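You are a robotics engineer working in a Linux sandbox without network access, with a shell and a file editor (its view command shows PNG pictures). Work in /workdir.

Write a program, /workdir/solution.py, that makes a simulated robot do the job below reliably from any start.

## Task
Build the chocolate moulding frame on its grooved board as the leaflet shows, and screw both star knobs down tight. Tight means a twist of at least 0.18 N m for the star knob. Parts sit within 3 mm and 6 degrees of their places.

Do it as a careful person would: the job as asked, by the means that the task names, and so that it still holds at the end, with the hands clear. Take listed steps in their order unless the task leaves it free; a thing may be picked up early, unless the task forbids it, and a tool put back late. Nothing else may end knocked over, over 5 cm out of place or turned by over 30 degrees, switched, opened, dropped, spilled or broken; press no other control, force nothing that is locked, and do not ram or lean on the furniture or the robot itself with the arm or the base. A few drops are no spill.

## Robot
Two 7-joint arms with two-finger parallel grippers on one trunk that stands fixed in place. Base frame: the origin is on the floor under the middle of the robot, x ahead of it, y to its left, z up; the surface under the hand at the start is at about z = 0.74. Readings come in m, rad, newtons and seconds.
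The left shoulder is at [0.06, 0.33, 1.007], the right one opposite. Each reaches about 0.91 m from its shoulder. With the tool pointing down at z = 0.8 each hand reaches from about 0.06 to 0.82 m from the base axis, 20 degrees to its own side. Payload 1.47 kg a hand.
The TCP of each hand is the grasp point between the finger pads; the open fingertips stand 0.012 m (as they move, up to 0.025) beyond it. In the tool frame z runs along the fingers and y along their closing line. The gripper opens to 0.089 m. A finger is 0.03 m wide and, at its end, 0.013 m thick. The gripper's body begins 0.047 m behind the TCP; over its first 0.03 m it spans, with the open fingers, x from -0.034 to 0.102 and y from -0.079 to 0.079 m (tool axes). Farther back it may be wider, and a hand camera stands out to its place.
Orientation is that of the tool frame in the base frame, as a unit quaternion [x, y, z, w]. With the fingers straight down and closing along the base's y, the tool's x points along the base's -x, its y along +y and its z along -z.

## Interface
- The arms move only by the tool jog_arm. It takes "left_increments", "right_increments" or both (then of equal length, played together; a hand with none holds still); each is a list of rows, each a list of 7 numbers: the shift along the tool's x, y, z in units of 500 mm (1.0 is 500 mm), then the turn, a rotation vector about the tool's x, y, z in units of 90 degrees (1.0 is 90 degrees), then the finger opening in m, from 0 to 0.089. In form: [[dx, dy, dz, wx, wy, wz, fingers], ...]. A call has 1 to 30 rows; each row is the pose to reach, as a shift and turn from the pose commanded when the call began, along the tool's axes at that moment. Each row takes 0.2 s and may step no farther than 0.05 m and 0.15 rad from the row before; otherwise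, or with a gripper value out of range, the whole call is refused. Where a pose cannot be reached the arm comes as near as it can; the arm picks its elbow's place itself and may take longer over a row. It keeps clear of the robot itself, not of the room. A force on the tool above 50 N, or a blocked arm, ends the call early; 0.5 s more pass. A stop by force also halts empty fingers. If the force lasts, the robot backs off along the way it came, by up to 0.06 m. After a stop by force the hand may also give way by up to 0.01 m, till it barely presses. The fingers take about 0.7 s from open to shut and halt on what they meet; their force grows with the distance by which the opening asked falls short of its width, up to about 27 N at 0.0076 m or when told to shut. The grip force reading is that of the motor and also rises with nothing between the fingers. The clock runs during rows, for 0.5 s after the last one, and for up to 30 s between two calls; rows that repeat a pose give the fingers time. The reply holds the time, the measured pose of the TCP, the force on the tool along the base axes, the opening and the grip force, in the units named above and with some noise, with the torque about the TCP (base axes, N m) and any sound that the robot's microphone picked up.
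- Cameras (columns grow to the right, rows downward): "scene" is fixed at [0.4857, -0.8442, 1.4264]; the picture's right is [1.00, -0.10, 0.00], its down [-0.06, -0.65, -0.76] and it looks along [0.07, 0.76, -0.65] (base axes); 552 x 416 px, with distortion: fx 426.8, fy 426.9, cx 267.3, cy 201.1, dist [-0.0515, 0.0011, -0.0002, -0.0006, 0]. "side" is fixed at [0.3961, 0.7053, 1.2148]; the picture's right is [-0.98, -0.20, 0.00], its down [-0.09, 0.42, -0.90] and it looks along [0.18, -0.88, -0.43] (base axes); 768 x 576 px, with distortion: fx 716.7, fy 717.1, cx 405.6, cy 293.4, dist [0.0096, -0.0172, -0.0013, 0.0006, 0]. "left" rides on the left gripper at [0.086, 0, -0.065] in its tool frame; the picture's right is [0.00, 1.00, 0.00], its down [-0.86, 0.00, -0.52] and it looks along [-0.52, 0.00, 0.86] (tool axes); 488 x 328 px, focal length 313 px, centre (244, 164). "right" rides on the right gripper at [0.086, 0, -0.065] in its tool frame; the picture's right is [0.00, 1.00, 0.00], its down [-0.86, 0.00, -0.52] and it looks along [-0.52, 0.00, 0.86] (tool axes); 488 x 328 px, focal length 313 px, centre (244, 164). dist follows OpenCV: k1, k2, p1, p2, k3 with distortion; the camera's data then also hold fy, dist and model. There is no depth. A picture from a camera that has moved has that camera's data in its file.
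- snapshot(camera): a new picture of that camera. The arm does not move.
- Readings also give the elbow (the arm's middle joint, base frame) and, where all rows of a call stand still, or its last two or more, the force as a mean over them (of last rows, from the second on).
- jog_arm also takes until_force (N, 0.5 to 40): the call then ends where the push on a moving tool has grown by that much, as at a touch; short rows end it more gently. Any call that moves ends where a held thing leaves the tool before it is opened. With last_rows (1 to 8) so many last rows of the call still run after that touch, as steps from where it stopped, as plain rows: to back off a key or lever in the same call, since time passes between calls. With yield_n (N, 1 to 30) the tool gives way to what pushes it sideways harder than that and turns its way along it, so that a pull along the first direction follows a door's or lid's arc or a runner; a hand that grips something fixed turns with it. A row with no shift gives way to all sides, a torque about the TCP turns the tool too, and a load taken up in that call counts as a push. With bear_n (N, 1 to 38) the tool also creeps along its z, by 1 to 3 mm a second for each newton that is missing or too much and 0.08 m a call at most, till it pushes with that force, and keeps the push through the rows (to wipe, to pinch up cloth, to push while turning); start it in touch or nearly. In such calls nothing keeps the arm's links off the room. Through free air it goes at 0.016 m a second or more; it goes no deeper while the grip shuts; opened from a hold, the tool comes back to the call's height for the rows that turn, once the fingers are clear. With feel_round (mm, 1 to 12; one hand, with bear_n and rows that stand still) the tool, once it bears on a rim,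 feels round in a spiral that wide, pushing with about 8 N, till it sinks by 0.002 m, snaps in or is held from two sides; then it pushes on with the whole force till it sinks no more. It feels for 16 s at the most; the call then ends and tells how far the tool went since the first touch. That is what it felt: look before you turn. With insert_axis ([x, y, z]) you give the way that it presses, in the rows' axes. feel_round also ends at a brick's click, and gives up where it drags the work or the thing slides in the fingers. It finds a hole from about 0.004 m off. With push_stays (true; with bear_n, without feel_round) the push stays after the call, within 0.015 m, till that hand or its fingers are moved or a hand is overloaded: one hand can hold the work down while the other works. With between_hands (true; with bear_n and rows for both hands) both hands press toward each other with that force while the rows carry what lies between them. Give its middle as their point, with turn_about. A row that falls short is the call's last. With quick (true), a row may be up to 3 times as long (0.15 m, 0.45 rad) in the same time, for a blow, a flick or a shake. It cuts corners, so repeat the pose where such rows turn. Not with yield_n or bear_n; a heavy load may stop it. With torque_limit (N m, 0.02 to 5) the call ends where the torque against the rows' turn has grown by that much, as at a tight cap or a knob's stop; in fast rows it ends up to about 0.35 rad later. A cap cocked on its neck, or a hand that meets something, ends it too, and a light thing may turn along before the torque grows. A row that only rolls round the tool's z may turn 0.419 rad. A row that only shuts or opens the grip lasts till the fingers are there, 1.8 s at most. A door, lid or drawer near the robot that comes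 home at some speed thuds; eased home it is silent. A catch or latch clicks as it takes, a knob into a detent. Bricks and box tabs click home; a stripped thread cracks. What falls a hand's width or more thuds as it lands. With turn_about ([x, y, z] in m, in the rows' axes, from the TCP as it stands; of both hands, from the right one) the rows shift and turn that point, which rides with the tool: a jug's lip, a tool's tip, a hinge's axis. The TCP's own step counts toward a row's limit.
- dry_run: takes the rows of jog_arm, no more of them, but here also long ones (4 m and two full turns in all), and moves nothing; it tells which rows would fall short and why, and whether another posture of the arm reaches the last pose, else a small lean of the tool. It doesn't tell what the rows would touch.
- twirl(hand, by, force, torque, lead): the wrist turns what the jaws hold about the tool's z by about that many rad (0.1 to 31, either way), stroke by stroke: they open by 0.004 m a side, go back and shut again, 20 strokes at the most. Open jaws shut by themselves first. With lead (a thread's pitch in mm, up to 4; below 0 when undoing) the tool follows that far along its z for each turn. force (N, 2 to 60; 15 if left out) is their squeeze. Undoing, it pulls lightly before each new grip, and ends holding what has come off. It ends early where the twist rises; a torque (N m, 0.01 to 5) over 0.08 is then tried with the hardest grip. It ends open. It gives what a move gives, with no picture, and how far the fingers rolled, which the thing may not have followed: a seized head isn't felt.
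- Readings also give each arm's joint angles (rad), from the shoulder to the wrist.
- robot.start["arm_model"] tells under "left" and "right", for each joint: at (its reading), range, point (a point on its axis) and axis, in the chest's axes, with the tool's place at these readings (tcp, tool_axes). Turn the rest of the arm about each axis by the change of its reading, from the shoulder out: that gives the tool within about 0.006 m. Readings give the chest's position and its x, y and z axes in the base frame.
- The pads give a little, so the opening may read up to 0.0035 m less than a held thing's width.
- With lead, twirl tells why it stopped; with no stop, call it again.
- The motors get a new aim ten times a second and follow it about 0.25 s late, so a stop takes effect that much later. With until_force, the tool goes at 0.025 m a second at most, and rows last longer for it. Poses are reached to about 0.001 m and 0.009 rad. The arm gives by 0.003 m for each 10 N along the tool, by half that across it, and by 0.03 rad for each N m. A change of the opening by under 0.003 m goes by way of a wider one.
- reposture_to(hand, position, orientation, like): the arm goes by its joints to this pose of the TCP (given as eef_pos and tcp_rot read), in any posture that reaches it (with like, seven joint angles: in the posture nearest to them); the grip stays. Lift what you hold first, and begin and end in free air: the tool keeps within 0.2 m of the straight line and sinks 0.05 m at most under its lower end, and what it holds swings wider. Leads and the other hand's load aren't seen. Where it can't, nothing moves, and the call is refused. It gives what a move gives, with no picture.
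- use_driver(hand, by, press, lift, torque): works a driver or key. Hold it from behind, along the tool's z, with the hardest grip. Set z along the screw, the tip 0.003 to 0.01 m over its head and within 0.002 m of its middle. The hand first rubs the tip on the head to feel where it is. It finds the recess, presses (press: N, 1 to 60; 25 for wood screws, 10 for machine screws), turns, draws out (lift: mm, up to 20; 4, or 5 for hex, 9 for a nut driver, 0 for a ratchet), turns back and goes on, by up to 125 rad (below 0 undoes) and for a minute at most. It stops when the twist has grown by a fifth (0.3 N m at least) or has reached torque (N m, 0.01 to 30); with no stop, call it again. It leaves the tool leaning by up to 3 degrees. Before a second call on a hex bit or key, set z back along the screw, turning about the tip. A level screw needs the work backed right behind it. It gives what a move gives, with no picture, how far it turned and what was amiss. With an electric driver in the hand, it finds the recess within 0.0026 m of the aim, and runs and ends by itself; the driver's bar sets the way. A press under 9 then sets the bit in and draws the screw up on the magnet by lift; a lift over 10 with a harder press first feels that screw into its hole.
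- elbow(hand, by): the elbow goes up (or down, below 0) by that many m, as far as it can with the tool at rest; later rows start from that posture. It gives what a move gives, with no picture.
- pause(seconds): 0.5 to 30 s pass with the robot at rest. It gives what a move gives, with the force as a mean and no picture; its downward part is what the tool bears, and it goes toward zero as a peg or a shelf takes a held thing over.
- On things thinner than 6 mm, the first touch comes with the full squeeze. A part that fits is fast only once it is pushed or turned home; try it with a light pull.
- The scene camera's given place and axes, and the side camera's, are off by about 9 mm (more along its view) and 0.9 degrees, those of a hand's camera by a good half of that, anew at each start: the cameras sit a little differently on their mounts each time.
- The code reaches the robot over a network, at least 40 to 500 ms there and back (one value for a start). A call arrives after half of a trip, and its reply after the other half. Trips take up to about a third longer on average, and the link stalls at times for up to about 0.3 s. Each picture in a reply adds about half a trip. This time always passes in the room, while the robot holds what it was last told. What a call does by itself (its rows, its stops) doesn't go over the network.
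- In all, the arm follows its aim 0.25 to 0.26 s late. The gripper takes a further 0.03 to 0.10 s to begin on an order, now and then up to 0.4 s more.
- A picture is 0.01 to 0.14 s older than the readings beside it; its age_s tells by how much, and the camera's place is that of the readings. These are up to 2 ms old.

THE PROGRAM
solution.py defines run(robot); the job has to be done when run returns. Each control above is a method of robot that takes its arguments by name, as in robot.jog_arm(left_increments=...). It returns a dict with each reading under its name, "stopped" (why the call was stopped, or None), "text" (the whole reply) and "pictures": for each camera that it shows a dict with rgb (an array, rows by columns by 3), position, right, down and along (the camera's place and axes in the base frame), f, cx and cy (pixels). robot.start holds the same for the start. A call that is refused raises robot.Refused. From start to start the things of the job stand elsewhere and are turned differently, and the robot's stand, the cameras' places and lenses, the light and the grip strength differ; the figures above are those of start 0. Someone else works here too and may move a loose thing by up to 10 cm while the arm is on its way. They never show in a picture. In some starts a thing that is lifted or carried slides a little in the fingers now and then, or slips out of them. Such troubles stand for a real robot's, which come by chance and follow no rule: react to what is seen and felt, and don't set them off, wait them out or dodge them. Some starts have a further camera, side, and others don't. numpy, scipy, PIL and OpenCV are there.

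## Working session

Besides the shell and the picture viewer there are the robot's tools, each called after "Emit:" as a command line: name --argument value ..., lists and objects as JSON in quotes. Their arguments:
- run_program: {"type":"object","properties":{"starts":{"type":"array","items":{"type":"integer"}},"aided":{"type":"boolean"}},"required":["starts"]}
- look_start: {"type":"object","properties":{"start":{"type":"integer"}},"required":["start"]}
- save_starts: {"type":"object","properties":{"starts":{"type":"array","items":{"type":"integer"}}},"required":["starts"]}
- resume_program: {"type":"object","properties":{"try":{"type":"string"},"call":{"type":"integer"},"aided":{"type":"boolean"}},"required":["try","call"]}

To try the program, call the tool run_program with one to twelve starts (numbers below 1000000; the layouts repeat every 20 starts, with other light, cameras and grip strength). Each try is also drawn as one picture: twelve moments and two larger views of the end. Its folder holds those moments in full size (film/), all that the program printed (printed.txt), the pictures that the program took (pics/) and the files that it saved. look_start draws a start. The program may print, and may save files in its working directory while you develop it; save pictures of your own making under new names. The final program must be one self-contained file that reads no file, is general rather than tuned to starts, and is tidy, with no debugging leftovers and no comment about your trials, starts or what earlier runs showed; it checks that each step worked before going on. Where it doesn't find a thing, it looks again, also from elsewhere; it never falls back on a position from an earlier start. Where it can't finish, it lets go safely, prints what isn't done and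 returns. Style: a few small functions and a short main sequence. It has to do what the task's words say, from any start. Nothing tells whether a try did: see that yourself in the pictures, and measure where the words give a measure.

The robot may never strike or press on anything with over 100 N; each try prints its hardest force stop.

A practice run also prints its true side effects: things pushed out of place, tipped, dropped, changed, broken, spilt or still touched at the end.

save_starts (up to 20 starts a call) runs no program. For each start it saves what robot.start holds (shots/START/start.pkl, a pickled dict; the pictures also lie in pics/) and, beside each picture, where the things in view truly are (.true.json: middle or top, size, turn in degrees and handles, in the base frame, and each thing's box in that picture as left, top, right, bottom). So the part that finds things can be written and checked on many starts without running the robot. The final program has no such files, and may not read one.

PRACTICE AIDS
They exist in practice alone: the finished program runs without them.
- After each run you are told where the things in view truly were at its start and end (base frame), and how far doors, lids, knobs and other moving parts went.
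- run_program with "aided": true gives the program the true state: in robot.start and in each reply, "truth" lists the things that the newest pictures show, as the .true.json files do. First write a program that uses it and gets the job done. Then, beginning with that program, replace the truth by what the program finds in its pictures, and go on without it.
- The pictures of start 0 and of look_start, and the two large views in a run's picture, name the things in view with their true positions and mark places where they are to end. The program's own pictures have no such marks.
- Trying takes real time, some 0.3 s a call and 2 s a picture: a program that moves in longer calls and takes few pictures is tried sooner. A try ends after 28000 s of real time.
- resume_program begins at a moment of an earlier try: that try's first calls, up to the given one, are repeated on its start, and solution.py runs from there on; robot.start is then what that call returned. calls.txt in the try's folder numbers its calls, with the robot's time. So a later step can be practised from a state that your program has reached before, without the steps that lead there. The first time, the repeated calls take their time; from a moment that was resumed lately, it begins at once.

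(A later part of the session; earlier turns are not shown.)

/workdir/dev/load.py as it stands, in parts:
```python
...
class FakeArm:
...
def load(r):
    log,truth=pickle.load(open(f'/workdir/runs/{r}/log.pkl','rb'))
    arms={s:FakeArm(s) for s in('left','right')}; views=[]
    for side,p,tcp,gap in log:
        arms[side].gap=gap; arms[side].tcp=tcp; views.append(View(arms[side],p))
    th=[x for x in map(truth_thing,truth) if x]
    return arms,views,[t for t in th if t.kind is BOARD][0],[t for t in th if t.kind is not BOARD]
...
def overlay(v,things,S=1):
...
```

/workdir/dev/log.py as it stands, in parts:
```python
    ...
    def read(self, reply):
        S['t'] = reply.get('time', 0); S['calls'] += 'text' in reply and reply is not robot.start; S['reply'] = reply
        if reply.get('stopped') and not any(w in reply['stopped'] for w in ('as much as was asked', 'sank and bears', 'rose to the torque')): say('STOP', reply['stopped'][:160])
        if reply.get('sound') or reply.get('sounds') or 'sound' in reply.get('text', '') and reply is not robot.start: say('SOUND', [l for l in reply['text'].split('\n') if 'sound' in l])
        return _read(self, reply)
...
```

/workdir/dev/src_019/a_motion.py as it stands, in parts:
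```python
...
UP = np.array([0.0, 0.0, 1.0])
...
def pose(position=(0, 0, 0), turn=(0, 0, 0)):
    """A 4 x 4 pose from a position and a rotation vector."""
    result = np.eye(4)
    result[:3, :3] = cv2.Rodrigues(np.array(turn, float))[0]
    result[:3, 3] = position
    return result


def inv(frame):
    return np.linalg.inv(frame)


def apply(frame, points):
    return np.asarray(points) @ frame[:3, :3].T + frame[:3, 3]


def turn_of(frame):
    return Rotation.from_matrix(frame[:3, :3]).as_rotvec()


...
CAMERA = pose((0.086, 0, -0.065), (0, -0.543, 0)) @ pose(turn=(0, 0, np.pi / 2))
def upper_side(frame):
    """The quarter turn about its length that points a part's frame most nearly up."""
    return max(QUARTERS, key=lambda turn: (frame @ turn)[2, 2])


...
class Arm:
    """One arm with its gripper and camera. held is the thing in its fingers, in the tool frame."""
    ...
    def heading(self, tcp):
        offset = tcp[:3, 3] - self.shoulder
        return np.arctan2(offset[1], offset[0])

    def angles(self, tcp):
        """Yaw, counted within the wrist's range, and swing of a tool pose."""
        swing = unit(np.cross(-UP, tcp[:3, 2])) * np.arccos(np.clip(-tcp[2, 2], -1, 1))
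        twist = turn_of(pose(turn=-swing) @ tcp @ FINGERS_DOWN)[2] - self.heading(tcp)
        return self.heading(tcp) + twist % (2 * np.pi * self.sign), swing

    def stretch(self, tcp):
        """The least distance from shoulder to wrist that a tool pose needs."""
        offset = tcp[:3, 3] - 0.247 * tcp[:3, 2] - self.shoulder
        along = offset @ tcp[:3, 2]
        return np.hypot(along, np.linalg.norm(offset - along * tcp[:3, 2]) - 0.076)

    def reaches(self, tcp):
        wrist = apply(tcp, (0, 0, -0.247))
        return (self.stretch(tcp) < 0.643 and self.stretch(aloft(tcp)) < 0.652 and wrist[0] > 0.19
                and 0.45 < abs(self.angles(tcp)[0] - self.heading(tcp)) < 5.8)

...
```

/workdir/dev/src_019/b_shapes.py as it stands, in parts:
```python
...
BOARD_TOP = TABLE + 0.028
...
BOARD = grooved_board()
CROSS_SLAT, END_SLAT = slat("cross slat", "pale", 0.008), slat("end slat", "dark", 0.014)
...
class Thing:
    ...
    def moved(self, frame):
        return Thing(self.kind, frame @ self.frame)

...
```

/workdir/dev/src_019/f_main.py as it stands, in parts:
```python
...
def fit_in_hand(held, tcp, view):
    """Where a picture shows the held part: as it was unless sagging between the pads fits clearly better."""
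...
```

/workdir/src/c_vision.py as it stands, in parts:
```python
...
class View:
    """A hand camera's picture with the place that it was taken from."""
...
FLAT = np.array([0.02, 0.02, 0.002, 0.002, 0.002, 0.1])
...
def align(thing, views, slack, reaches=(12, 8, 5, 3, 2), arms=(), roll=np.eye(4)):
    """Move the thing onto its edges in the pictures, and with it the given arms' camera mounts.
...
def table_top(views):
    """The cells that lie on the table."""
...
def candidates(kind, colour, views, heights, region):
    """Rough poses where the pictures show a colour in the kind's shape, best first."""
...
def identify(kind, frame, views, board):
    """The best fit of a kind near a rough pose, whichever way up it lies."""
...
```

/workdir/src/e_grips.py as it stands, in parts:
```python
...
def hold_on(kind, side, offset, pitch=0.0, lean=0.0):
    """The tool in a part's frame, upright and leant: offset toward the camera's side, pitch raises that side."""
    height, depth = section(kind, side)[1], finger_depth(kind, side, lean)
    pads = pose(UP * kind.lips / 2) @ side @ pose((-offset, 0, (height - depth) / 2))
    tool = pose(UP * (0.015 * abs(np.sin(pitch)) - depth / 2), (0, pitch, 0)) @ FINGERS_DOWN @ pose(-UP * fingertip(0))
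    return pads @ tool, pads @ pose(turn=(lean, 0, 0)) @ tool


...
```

View /workdir/runs/020_start108/film.png

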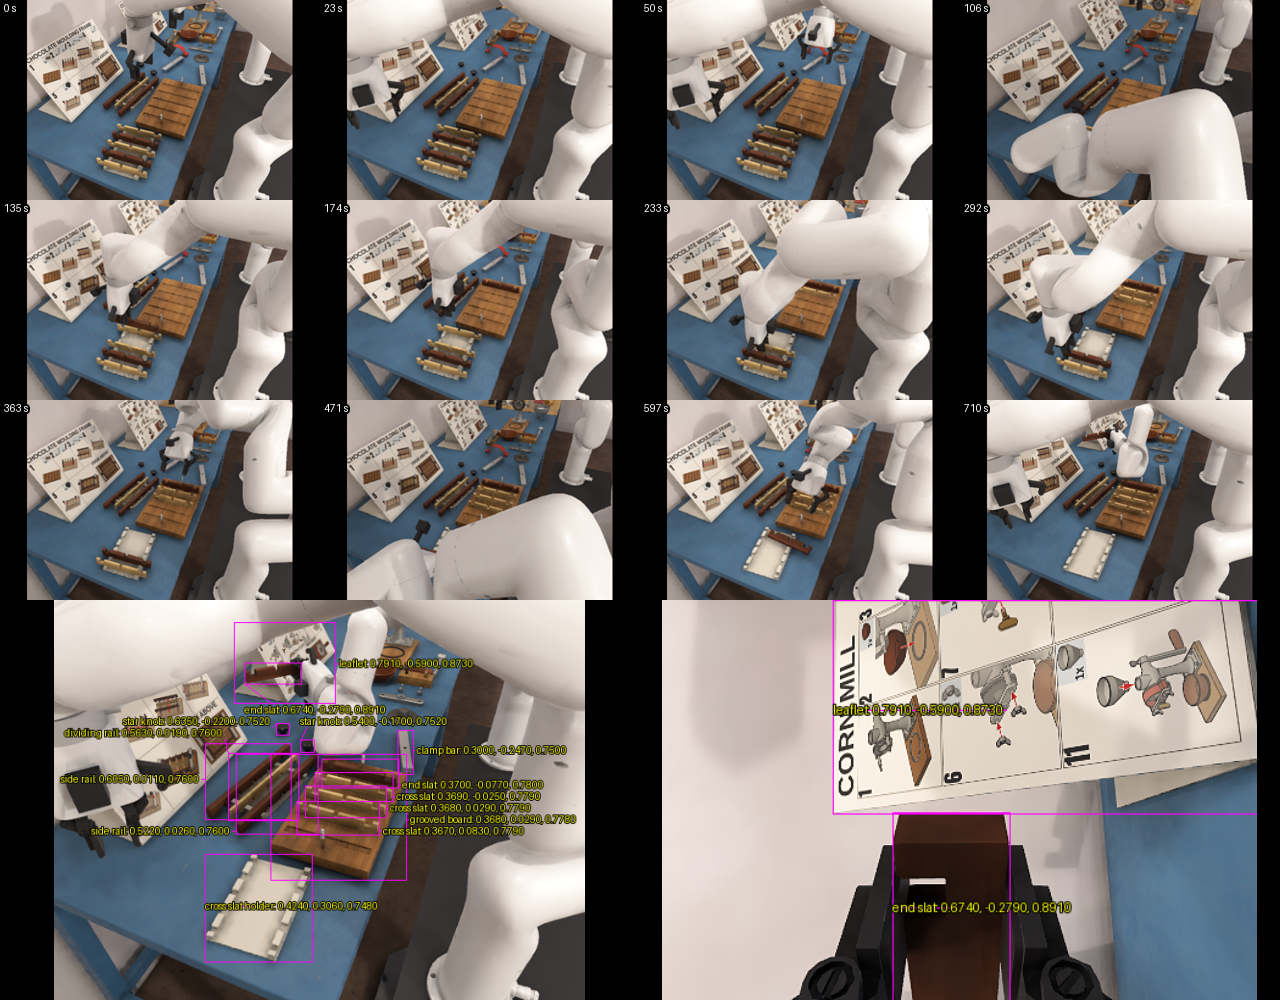

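```bash
cd /workdir; ls runs/020_start108 runs/020_start108/film; tail -n 130 runs/020_start108/calls.txt | cut -c1-230
```

```text
runs/020_start108:
calls.txt
film
film.png
pics
printed.txt
solution.py

runs/020_start108/film:
00_0s.png
01_23s.png
02_50s.png
03_106s.png
04_135s.png
05_174s.png
06_233s.png
07_292s.png
08_363s.png
09_471s.png
10_597s.png
11_710s.png
210 437.8 s jog_arm
211 438.0 s snapshot
212 441.6 s jog_arm
213 441.7 s snapshot
214 442.9 s jog_arm
215 444.0 s jog_arm
216 445.8 s jog_arm
217 446.9 s jog_arm
218 448.4 s jog_arm
219 449.4 s jog_arm
220 451.1 s jog_arm
221 452.7 s jog_arm
222 454.8 s jog_arm
223 455.9 s jog_arm
224 460.3 s jog_arm
225 460.5 s snapshot
226 462.7 s jog_arm
227 462.9 s snapshot
228 468.5 s jog_arm
229 471.1 s jog_arm
230 474.4 s jog_arm
231 476.6 s reposture_to
232 479.9 s jog_arm
233 480.1 s snapshot
234 482.3 s jog_arm
235 482.4 s snapshot
236 486.4 s jog_arm
237 489.2 s jog_arm
238 489.4 s snapshot
239 491.4 s jog_arm
240 493.5 s jog_arm
241 495.2 s jog_arm
242 497.5 s jog_arm
243 498.8 s jog_arm
244 500.8 s jog_arm
245 503.4 s jog_arm
246 503.5 s snapshot
247 505.3 s jog_arm
248 505.4 s snapshot
249 507.6 s jog_arm
250 507.7 s snapshot
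251 510.4 s jog_arm
252 510.6 s snapshot
253 512.4 s jog_arm
254 512.6 s snapshot
255 514.4 s jog_arm
256 514.5 s snapshot
257 517.8 s jog_arm
258 520.6 s jog_arm
259 520.9 s snapshot
260 522.6 s jog_arm
261 522.9 s snapshot
262 524.8 s jog_arm
263 525.1 s snapshot
264 527.6 s jog_arm
265 527.8 s snapshot
266 529.6 s jog_arm
267 529.7 s snapshot
268 531.7 s jog_arm
269 531.9 s snapshot
270 538.5 s jog_arm
271 542.0 s jog_arm
272 544.7 s reposture_to
273 548.2 s jog_arm
274 548.4 s snapshot
275 550.5 s jog_arm
276 550.7 s snapshot
277 553.1 s jog_arm
278 553.2 s snapshot
279 555.4 s jog_arm
280 555.6 s snapshot
281 559.4 s jog_arm
282 564.6 s jog_arm
283 565.9 s jog_arm
284 566.1 s snapshot
285 568.2 s jog_arm
286 568.4 s snapshot
287 570.8 s jog_arm
288 571.0 s snapshot
289 573.2 s jog_arm
290 573.3 s snapshot
291 597.2 s jog_arm
292 597.4 s snapshot
293 599.6 s jog_arm
294 599.8 s snapshot
295 605.2 s jog_arm
296 608.2 s reposture_to
297 613.2 s jog_arm
298 616.0 s jog_arm
299 616.2 s snapshot
300 618.4 s jog_arm
301 619.4 s jog_arm
302 620.5 s jog_arm
303 622.5 s jog_arm
304 624.2 s jog_arm
305 626.5 s jog_arm
306 627.7 s jog_arm
307 633.0 s jog_arm
308 634.3 s jog_arm
309 636.4 s jog_arm
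310 636.7 s snapshot
311 642.2 s jog_arm
312 643.7 s jog_arm
313 645.1 s jog_arm
314 650.4 s jog_arm
315 652.1 s jog_arm
316 654.4 s reposture_to
317 659.8 s jog_arm
318 661.2 s jog_arm
319 662.3 s jog_arm
320 664.5 s jog_arm
321 666.1 s jog_arm
322 667.6 s jog_arm
323 669.3 s jog_arm
324 671.2 s jog_arm
325 672.6 s jog_arm
326 677.9 s jog_arm
327 679.4 s jog_arm
328 683.2 s jog_arm
329 685.9 s jog_arm
330 687.3 s jog_arm
331 694.4 s jog_arm
332 696.7 s jog_arm
333 698.9 s jog_arm
334 701.5 s jog_arm
335 703.9 s jog_arm
336 705.8 s jog_arm
337 707.3 s jog_arm
338 708.9 s jog_arm
339 710.4 s jog_arm
```

```bash
cd /workdir; ls runs/020_start108/pics | tail -n 12; cat runs/020_start108/pics/310_*.json; cat runs/020_start108/pics/299_*.json; python3 - <<'E'
import cv2,glob,numpy as np
fs=sorted(glob.glob('/workdir/runs/020_start108/pics/*.png'))[-4:]
ims=[cv2.imread(f) for f in fs]; print(fs)
cv2.imwrite('/workdir/pics/m1.png',np.vstack([np.hstack(ims[:2]),np.hstack(ims[2:])]))
E
```

```text
328_left.json
328_left.png
330_left.json
330_left.png
333_left.json
333_left.png
335_left.json
335_left.png
340_right.json
340_right.png
352_right.json
352_right.png
{"position": [0.5567, -0.4015, 1.1624], "right": [-0.0018, -1.0, 0.002], "down": [-1.0, 0.0018, -0.001], "along": [0.001, -0.002, -1.0], "f": 312.8, "cx": 244.0, "cy": 164.0, "age_s": 0.043}['/workdir/runs/020_start108/pics/333_left.png', '/workdir/runs/020_start108/pics/335_left.png', '/workdir/runs/020_start108/pics/340_right.png', '/workdir/runs/020_start108/pics/352_right.png']cat: 'runs/020_start108/pics/310_*.json': No such file or directory
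```

View /workdir/pics/m1.png

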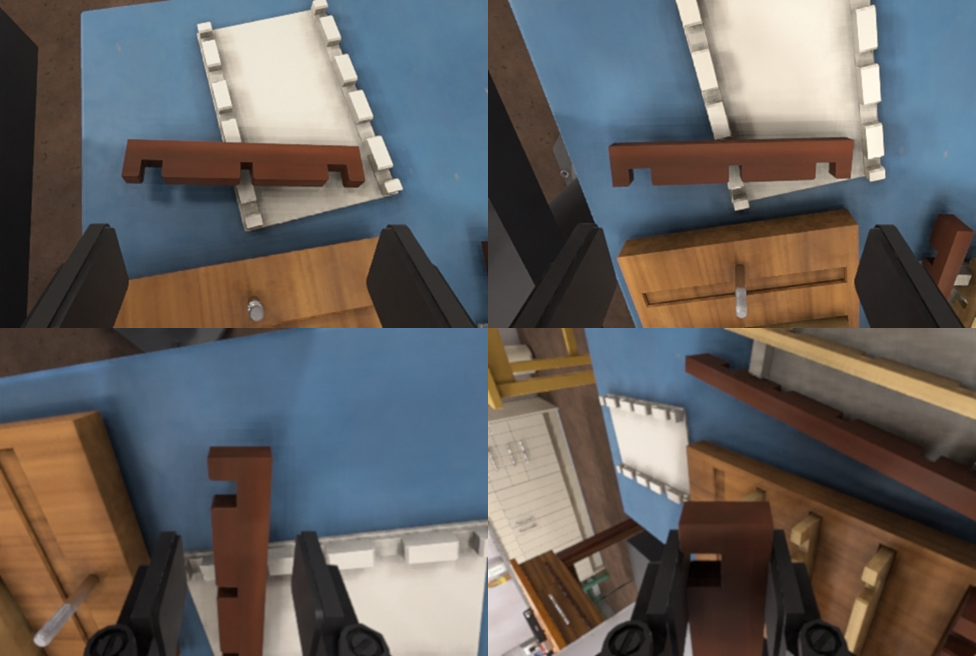

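```bash
cd /workdir; export OMP_NUM_THREADS=1 OPENBLAS_NUM_THREADS=1; cat runs/020_start108/pics/352_right.json; echo; cat runs/020_start108/pics/340_right.json; echo; cat > /tmp/v.py <<'E'
exec(open('dev/load.py').read())
import json
class R: start=pickle.load(open('shots/8/start.pkl','rb'))
arm=Arm(R,'right')
for n in (340,352):
    j=json.load(open(f'runs/020_start108/pics/{n}_right.json'))
    c=np.eye(4); c[:3,:3]=np.transpose([j['right'],j['down'],j['along']]); c[:3,3]=j['position']
    t=c@inv(CAMERA); print(t, arm.angles(t), arm.heading(t), arm.stretch(t), arm.reaches(t))
E
python3 /tmp/v.py; grep -h "hand_over" runs/019_start46/moves.txt | cut -c1-200
```

```text
{"position": [0.5918, -0.0574, 0.9481], "right": [-0.007, -0.7069, -0.7072], "down": [-0.8547, -0.3629, 0.3712], "along": [-0.519, 0.6071, -0.6016], "f": 312.8, "cx": 244.0, "cy": 164.0, "age_s": 0.026}
{"position": [0.248, 0.2962, 0.905], "right": [0.1489, 0.9769, -0.1537], "down": [0.8974, -0.0682, 0.4359], "along": [0.4153, -0.2028, -0.8868], "f": 312.8, "cx": 244.0, "cy": 164.0, "age_s": 0.041}
[[-0.98  0.15 -0.11  0.33]
 [ 0.16  0.98 -0.14  0.27]
 [ 0.09 -0.15 -0.98  0.83]
 [ 0.    0.    0.    1.  ]] (np.float64(-0.15791477654134312), array([-0.14,  0.11,  0.  ])) 1.1561416497384396 0.6317193010810401 True
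[[ 1.   -0.01 -0.    0.51]
 [-0.   -0.71  0.71 -0.01]
 [-0.01 -0.71 -0.71  0.9 ]
 [ 0.    0.    0.    1.  ]] (np.float64(-3.14748396731772), array([ 0.79,  0.  , -0.  ])) 0.6210285435719713 0.3987677309206982 True
141 l 3 hand_over/travel/go/move [454 -20 879] err 1.2 0.000 tw 1.11 st 0.451 [0.46, 0.27, 0.33, 2.0, -0.3, 0.86, -1.77] [0.9, -0.5, -0.3] gap 30.0  
142 l 5 hand_over/travel/go/move [494   1 914] err 1.9 0.005 tw 0.64 st 0.464 [0.34, 0.24, 0.37, 1.95, -0.24, 0.87, -2.31] [-0.4, 1.0, -0.4] gap 30.0  
143 l 8 hand_over/travel/go/move [497  15 907] err 1.7 0.005 tw 0.69 st 0.358 [-0.94, 0.86, 1.41, 2.35, -0.61, 0.23, -2.31] [0.0, -0.1, -0.2] gap 30.0  
144 l 23 hand_over/travel/go/move [ 528  415 1009] err 1.8 0.010 tw 2.03 st 0.468 [-1.81, 0.17, 1.68, 1.94, -0.11, 1.22, -1.02] [0.1, -1.1, 0.2] gap 30.0  
145 l 3 hand_over/travel/go/move [ 530  449 1019] err 1.1 0.006 tw 2.15 st 0.486 [-1.6, 0.15, 1.43, 1.85, -0.16, 1.27, -0.87] [0.7, 0.7, -1.0] gap 30.0  
147 l 23 hand_over/travel/go/move [500  52 915] err 1.5 0.009 tw 0.83 st 0.355 [-1.07, 0.81, 1.5, 2.37, -0.5, 0.33, -2.21] [-0.3, 0.7, -0.3] gap 30.0  
148 l 3 hand_over/travel/go/move [495  18 906] err 1.6 0.004 tw 0.68 st 0.356 [-0.95, 0.86, 1.41, 2.36, -0.6, 0.23, -2.32] [-0.2, -0.3, 0.6] gap 30.0  
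150 r 13 hand_over/travel/go/move [583 -98 988] err 1.9 0.004 tw -3.56 st 0.474 [0.28, 0.24, -0.13, 1.85, 0.93, 1.13, -0.3] [0.8, -0.7, -0.7] gap 29.6  
152 r 2 carry/g/hand_over/settle [583 -36 927] err 0.7 0.003 tw -3.66 st 0.468 [0.35, 0.36, -0.06, 1.86, 1.02, 0.95, -0.34] [0.2, -0.3, -0.4] gap 29.6  
153 r 9 hand_over/g/close_on/move [584 -15 905] err 0.9 0.001 tw -3.68 st 0.471 [0.37, 0.41, -0.04, 1.84, 1.05, 0.9, -0.36] [-0.1, -0.3, -0.8] gap 29.6 {'until_force': 6} 
154 r 4 hand_over/g/close_on/grip [584 -15 906] err 0.6 0.006 tw -3.68 st 0.473 [0.37, 0.41, -0.04, 1.84, 1.04, 0.91, -0.35] [0.6, 1.4, 1.4] gap 8.1  
155 l 4 carry/g/hand_over/grip [496  18 906] err 0.7 0.008 tw 0.67 st 0.356 [-0.95, 0.86, 1.42, 2.36, -0.6, 0.24, -2.33] [-0.1, 0.1, 0.4] gap 49.9  
156 l 8 carry/g/hand_over/move [481  88 976] err 0.2 0.000 tw 0.57 st 0.341 [-1.34, 0.97, 1.75, 2.42, -0.56, 0.52, -2.37] [0.6, -0.8, 0.2] gap 49.9  
160 r 7 hand_over/travel/go/move [584   0 911] err 1.1 0.003 tw -3.70 st 0.564 [0.76, 0.57, -0.27, 1.44, 0.15, 1.15, 0.47] [1.1, -0.2, 0.4] gap 8.1  
```

View /workdir/runs/020_start108/film/11_710s.png

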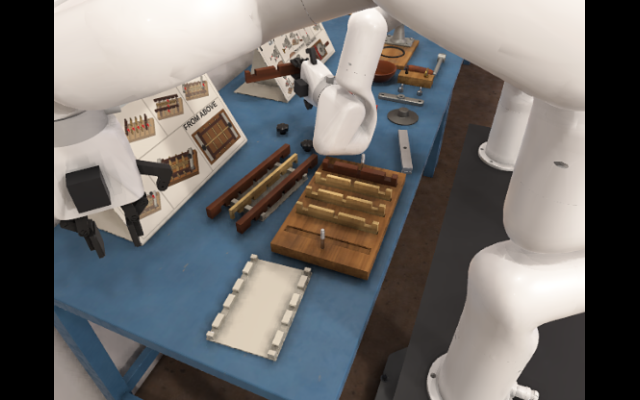

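```bash
cd /workdir; cat > solution.py <<'E'
import cv2, numpy as np
def run(robot):
    s = robot.start
    for k in ('time','left_eef_pos','left_tcp_rot','left_finger_gap','left_wrist_force','left_joint angles','right_eef_pos','right_tcp_rot','right_finger_gap','right_joint angles','stopped'): print(k, s.get(k))
    ims = []
    for c in ('left', 'right', 'scene', 'side'):
        try: r = robot.snapshot(camera=c)
        except Exception as e: print(e); continue
        ims.append(cv2.resize(r['pictures'][c]['rgb'][..., ::-1], (732, 492)))
        print([(t['centre'], t['yaw'], t['tilt']) for t in r.get('truth', []) if t['name'] == 'end slat'])
    ims += [ims[0]*0]*(4-len(ims))
    cv2.imwrite('four.png', np.vstack([np.hstack(ims[:2]), np.hstack(ims[2:])]))
E
```

```text
(no output)
```

Emit:
resume_program --try "020_start108" --call 321 --aided true

```text
start 108: the program ran to its end; ended at 663 s after 4 calls; force stops 0; side effects: none; picture: runs/021_start108/film.png
truly, at the start (base frame, m): grooved board middle [0.367, 0.028, 0.778], turned -90.0 degrees; end slat middle [0.421, 0.346, 0.762], turned 5.0 degrees; cross slat middle [0.43, 0.226, 0.762], turned 5.0 degrees; cross slat middle [0.417, 0.386, 0.762], turned 5.0 degrees; cross slat middle [0.424, 0.306, 0.762], turned 5.0 degrees; end slat middle [0.427, 0.266, 0.762], turned 5.0 degrees; side rail middle [0.522, 0.026, 0.76], turned -101.0 degrees; dividing rail middle [0.563, 0.019, 0.76], turned -101.0 degrees; side rail middle [0.605, 0.011, 0.76], turned -101.0 degrees; clamp bar middle [0.3, -0.247, 0.75], turned 18.0 degrees; clamp bar middle [0.475, -0.293, 0.75], turned -18.0 degrees; star knob middle [0.54, -0.17, 0.752], turned -16.0 degrees; star knob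 middle [0.635, -0.22, 0.752], turned 22.0 degrees; cross slat holder middle [0.424, 0.306, 0.748], turned -85.0 degrees; long rail holder middle [0.563, 0.019, 0.748], turned -11.0 degrees; splash hood middle [0.497, -0.425, 0.768], turned -90.0 degrees
truly, at the end (base frame, m): grooved board middle [0.367, 0.028, 0.778], turned -90.0 degrees; end slat middle [0.369, 0.136, 0.781], turned 0.0 degrees; cross slat middle [0.431, 0.226, 0.762], turned 4.0 degrees; cross slat middle [0.367, 0.082, 0.779], turned 0.0 degrees; cross slat middle [0.429, 0.306, 0.762], turned 4.0 degrees; end slat middle [0.426, 0.266, 0.762], turned 4.0 degrees; side rail middle [0.522, 0.026, 0.76], turned -101.0 degrees; dividing rail middle [0.563, 0.019, 0.76], turned -101.0 degrees; side rail middle [0.605, 0.011, 0.76], turned -101.0 degrees; clamp bar middle [0.3, -0.247, 0.75], turned 18.0 degrees; clamp bar middle [0.475, -0.293, 0.75], turned -18.0 degrees; star knob middle [0.54, -0.17, 0.752], turned -16.0 degrees; star knob middle [0.635, -0.22, 0.752], turned 22.0 degrees; long rail holder middle [0.563, 0.019, 0.748], turned -11.0 degrees; leaflet middle [0.808, 0.061, 0.873], turned -92.0 degrees; cross slat holder middle [0.426, 0.306, 0.748], turned -86.0 degrees
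time 662.4
left_eef_pos [0.4206, 0.0208, 0.8995]
left_tcp_rot [0.072, 0.921, -0.382, 0.025]
left_finger_gap 0.0189
left_wrist_force [0.3, 0.1, -0.2]
left_joint angles [2.047, -0.759, -1.56, 2.531, -0.113, 0.291, -2.834]
right_eef_pos [0.5048, -0.0099, 0.9167]
right_tcp_rot [0.924, -0.001, -0.002, -0.383]
right_finger_gap 0.0001
right_joint angles [0.55, 0.183, -0.143, 2.129, 1.124, 0.834, -0.387]
stopped None
[([0.369, 0.136, 0.781], 0.0, 1), ([0.426, 0.266, 0.762], 4.0, 0)]
[([0.369, 0.136, 0.781], 0.0, 1), ([0.426, 0.266, 0.762], 4.0, 0)]
[([0.369, 0.136, 0.781], 0.0, 1), ([0.426, 0.266, 0.762], 4.0, 0)]
[([0.369, 0.136, 0.781], 0.0, 1), ([0.426, 0.266, 0.762], 4.0, 0)]
```

```bash
cd /workdir; export OMP_NUM_THREADS=1 OPENBLAS_NUM_THREADS=1; cat >> dev/load.py <<'E'
def loadpics(r,gaps={}):
    """views from the pictures that the harness saved: {number: view}; cameras calibrated on the first ones"""
    import json,os
    arms={s:FakeArm(s) for s in('left','right')}; files={}
    for f in sorted(glob.glob(f'/workdir/runs/{r}/pics/*.json')):
        n,side=os.path.basename(f)[:-5].split('_')[:2]
        if side in arms and int(n)>0 and not f.endswith('true.json'): files[int(n)]=(side,f)
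    def get(n,gap=0.089,scale=1.0):
        side,f=files[n]; j=json.load(open(f)); c=np.eye(4); c[:3,:3]=np.transpose([j['right'],j['down'],j['along']]); c[:3,3]=j['position']
        a=arms[side]; a.tcp=c@inv(CAMERA); a.gap=gap; j['rgb']=cv2.imread(f[:-5]+'.png')[...,::-1]; v=View(a,j,scale); v.tcp=a.tcp; v.n=n; return v
    ns=sorted(files); over=[get(n) for n in ns[:12]]; cal=[get(n) for n in ns[12:20]]
    boards=[Thing(BOARD,f) for f in list(candidates(BOARD,'wood',over,[BOARD_TOP],table_top(over)))[:3]]
    board=max(boards,key=lambda b:align(b,over,FLAT,(16,10,6,4,2)))
    align(board,cal,FLAT,(24,16,10,6,4,3,2,2),list(arms.values()))
    return get,ns,board,arms
E
cat > /tmp/v.py <<'E'
exec(open('dev/load.py').read())
get,ns,board,arms=loadpics('020_start108'); print(ns[-22:],board.score,board.frame[:3,3])
vs=[get(333),get(335)]
best=None
for y in (0.2,0.22,0.24):
  t=identify(END_SLAT,pose((0.36,y,0.76),UP*-0.15),vs,board); print(t.score,t.frame[:3,3])
  if not best or t.score>best.score: best=t
h=get(340,0.043,0.6); print(best.frame); print(inv(h.tcp)@best.frame)
for off in (0.03,0.055):
  side=upper_side(best.frame)
  for turn in END_SLAT.turns:
    hold,_=hold_on(END_SLAT,side@turn,off)
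    if (best.frame@hold)[0,0]>0: continue
    v=get(352,0.03,0.5); held=Thing(END_SLAT,inv(hold))
    p=fit_in_hand(held,v.tcp,v); d=inv(v.tcp)@p.frame@inv(held.frame)
    print(off,(inv(h.tcp)@best.frame@hold)[:3,3],p.score,turn_of(d),(apply(d,UP*0.018)-UP*0.018)*1000)
    v1=get(352,0.03); ims=[overlay(v1,[held.moved(v.tcp)],2),overlay(v1,[p],2)]
    cv2.imwrite(f'/tmp/o{off}.png',np.hstack(ims))
cv2.imwrite('pics/m1.png',cv2.resize(np.vstack([cv2.imread(f'/tmp/o{o}.png') for o in (0.03,0.055)]),None,fx=.75,fy=.75))
E
python3 /tmp/v.py
```

```text
[288, 290, 292, 294, 297, 299, 302, 304, 306, 308, 313, 315, 318, 320, 324, 326, 328, 330, 333, 335, 340, 352] 0.9584543906405308 [0.37 0.03 0.77]
0.0 [0.36 0.2  0.78]
0.044061824020838726 [0.37 0.23 0.76]
0.38964092111100934 [0.37 0.25 0.75]
[[ 0.99 -0.01  0.13  0.37]
 [-0.13 -0.19  0.97  0.25]
 [ 0.02 -0.98 -0.19  0.75]
 [ 0.    0.    0.    1.  ]]
[[-0.99 -0.11  0.01 -0.05]
 [ 0.02 -0.04  1.   -0.01]
 [-0.11  0.99  0.04  0.08]
 [ 0.    0.    0.    1.  ]]
0.03 [-0.02 -0.    0.07] 0.18614330439922988 [0.   0.11 0.  ] [-0.11  0.   -1.16]
0.055 [ 0.   -0.01  0.07] 0.6798883707199322 [-0.    0.08 -0.  ] [-0.14 -0.14 -6.47]
```

View /workdir/pics/m1.png

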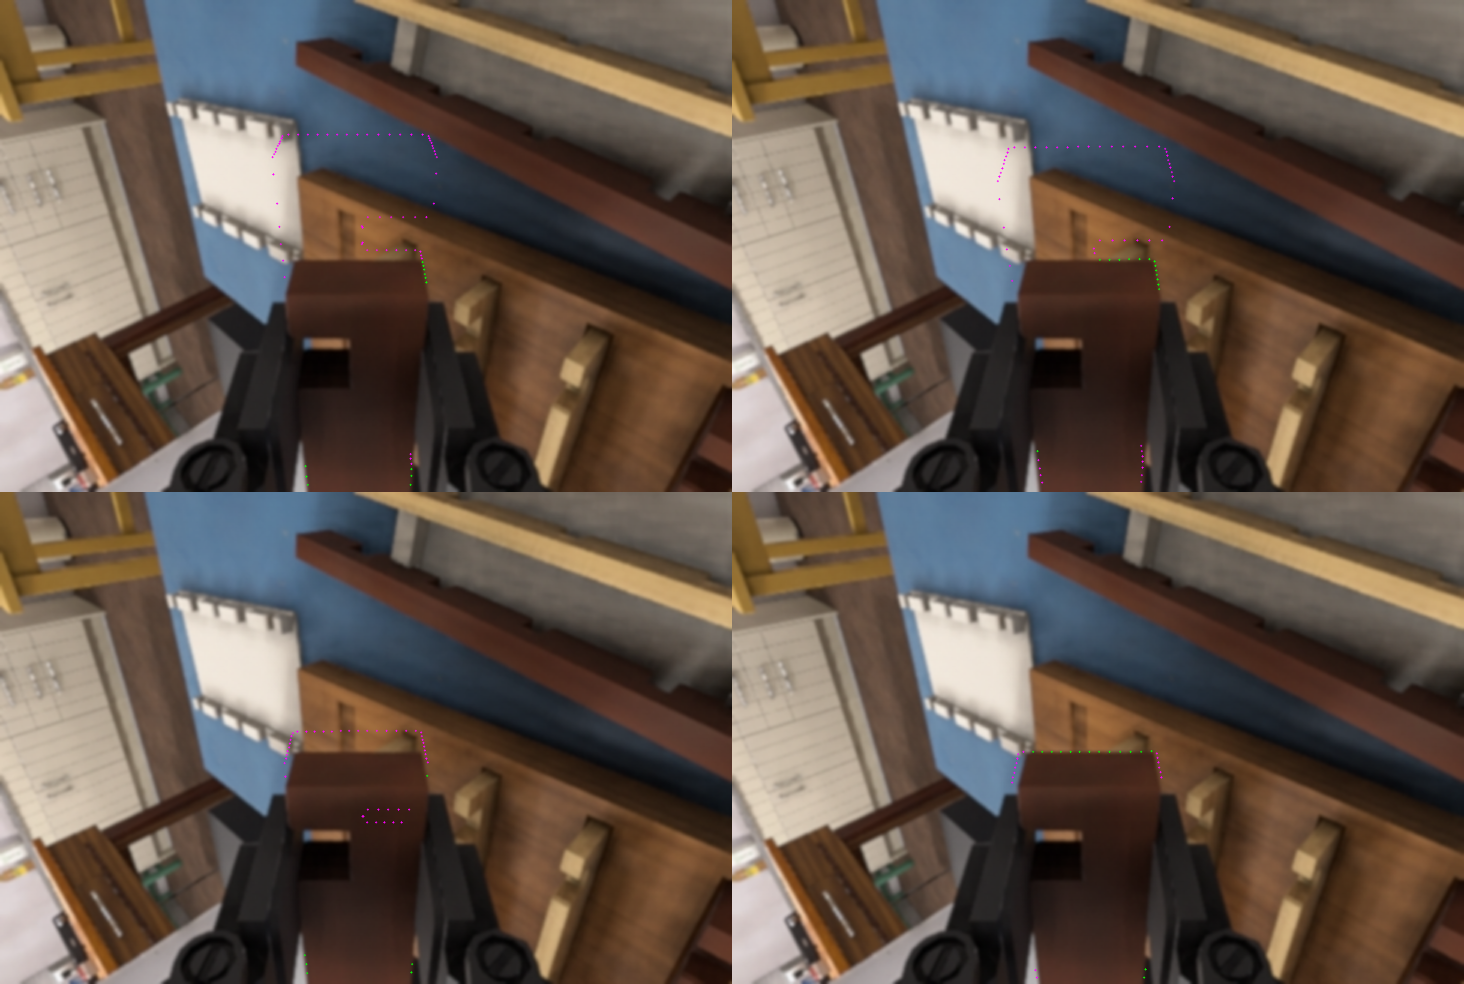

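```bash
cd /workdir; for d in runs/01[2-9]_*; do [ -f $d/moves.txt ] && grep -B1 "held thing left" $d/moves.txt | awk -v d=$d '{print substr(d,6), $0}' | sed -E 's/err [0-9. ]+tw [-0-9.]+ st [0-9.]+ \[[^]]*\] \[[^]]*\]//' | cut -c1-150; done; grep -c "slipped" runs/01[2-9]_*/printed.txt | grep -v ":0"
```

```text
013_start1 417 r 7 grasp/g/close_on/move [ 826 -328  776]  gap 43.8 {'until_force': 6} 
013_start1 418 r 4 grasp/g/close_on/grip [ 827 -328  779]  gap 0.2  stopped in row 4 (right hand): the held thing left the tool; the comma
013_start19 412 r 3 insert/travel/go/move [ 750 -437  882]  gap 31.0  
013_start19 413 r 12 insert/travel/go/move [ 633 -227  904]  gap 0.3  stopped in row 8 (right hand): the held thing left the tool; the comma
015_start1 329 r 8 build/advance/lift/move [ 796 -296  798]  gap 26.6 {'until_force': 15} 
015_start1 330 r 4 hand_over/travel/go/move [ 796 -297  881]  gap 0.0  stopped in row 4 (right hand): the held thing left the tool; the comma
015_start19 284 r 4 grasp/g/close_on/grip [ 767 -264  785]  gap 14.0  
015_start19 285 r 7 build/advance/lift/move [ 766 -264  814]  gap 0.0 {'until_force': 15} stopped in row 7 (right hand): the held thing left the tool;
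017_start2 318 r 7 build/advance/lift/move [ 725 -214  815]  gap 0.1 {'until_force': 15} 
017_start2 319 r 3 use/travel/go/move [ 724 -214  812]  gap 0.1  stopped in row 1 (right hand): the held thing left the tool; the comma
017_start7 408 r 3 put_aside/travel/go/move [ 454 -207  800]  gap 31.1 {'until_force': 8} 
017_start7 409 r 13 EXPERIMENT/g/put_aside/move [ 457 -205  776]  gap 0.0 {'until_force': 6} stopped in row 10 (right hand): the held thing left the t
018_start2 149 r 3 put_aside/travel/go/move [ 663 -475  880]  gap 17.1  
018_start2 150 r 21 put_aside/travel/go/move [ 687 -406  881]  gap 0.3  stopped in row 16 (right hand): the held thing left the tool; the comm
018_start30 150 l 4 grasp/g/close_on/grip [760 241 778]  gap 8.0  
018_start30 151 l 7 build/advance/lift/move [760 240 808]  gap 0.2 {'until_force': 15} stopped in row 7 (left hand): the held thing left the tool; the
018_start30 --
018_start30 486 l 7 hand_over/travel/go/move [482  18 997]  gap 30.0  
018_start30 488 r 23 hand_over/travel/go/move [ 408 -127 1073]  gap 29.7  stopped in row 23 (left hand): the held thing left the tool; the comma
018_start7 313 r 3 insert/travel/go/move [ 436 -319  878]  gap 24.1  
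018_start7 314 r 7 insert/travel/go/move [463 -96 897]  gap 0.0  stopped in row 7 (right hand): the held thing left the tool; the comma
019_start40 59 r 8 build/advance/lift/move [554 121 813]  gap 0.0 {'until_force': 15} 
019_start40 60 r 3 use/travel/go/move [555 121 814]  gap 0.0  stopped in row 1 (right hand): the held thing left the tool; the comma
019_start40 --
019_start40 518 r 4 grasp/g/close_on/grip [ 791 -252  785]  gap 14.1  
019_start40 519 r 8 build/advance/lift/move [ 788 -252  816]  gap 0.0 {'until_force': 15} stopped in row 8 (right hand): the held thing left the tool;
019_start48 514 r 3 hand_over/travel/go/move [605 -77 880]  gap 26.4  
019_start48 515 r 23 hand_over/travel/go/move [582 -69 884]  gap 0.0  stopped in row 6 (right hand): the held thing left the tool; the comma
019_start50 648 r 3 insert/travel/go/move [ 559 -268  881]  gap 0.0  
019_start50 649 r 7 use/travel/go/move [ 560 -271  883]  gap 0.0  stopped in row 1 (right hand): the held thing left the tool; the comma
runs/013_start10/printed.txt:2
runs/013_start19/printed.txt:1
runs/015_start1/printed.txt:1
runs/015_start19/printed.txt:1
runs/017_start2/printed.txt:2
runs/017_start7/printed.txt:2
runs/018_start2/printed.txt:1
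runs/018_start30/printed.txt:2
runs/018_start7/printed.txt:1
runs/019_start40/printed.txt:2
runs/019_start48/printed.txt:1
runs/019_start50/printed.txt:1
```

```bash
cd /workdir; cp dev/solution_020.py solution.py; diff <(cat src/*.py) dev/solution_020.py && echo same; grep -n "def resting" -A 9 src/e_grips.py; ls runs | tail -3
```

```text
same
101:def resting(arm):
102-    """The tool pose, but for its place, in which the held part lies level; a knob is tipped toward upright."""
103-    part = arm.held.moved(arm.tcp)
104-    if part.kind is not KNOB:
105-        return pose(turn=UP * yaw_of(part.frame)) @ inv(upper_side(part.frame)) @ inv(arm.held.frame)
106-    axis = arm.held.frame[:3, 2]
107-    pitch = (np.arctan2(axis[0], -axis[2]) + 0.5) % (2 * np.pi) - 0.5
108-    return tool_pose((0, 0, 0), arm.angles(arm.tcp)[0]) @ pose(turn=(0, min(pitch, 0.98), 0))
109-
110-
020_start110
020_start111
021_start108
```

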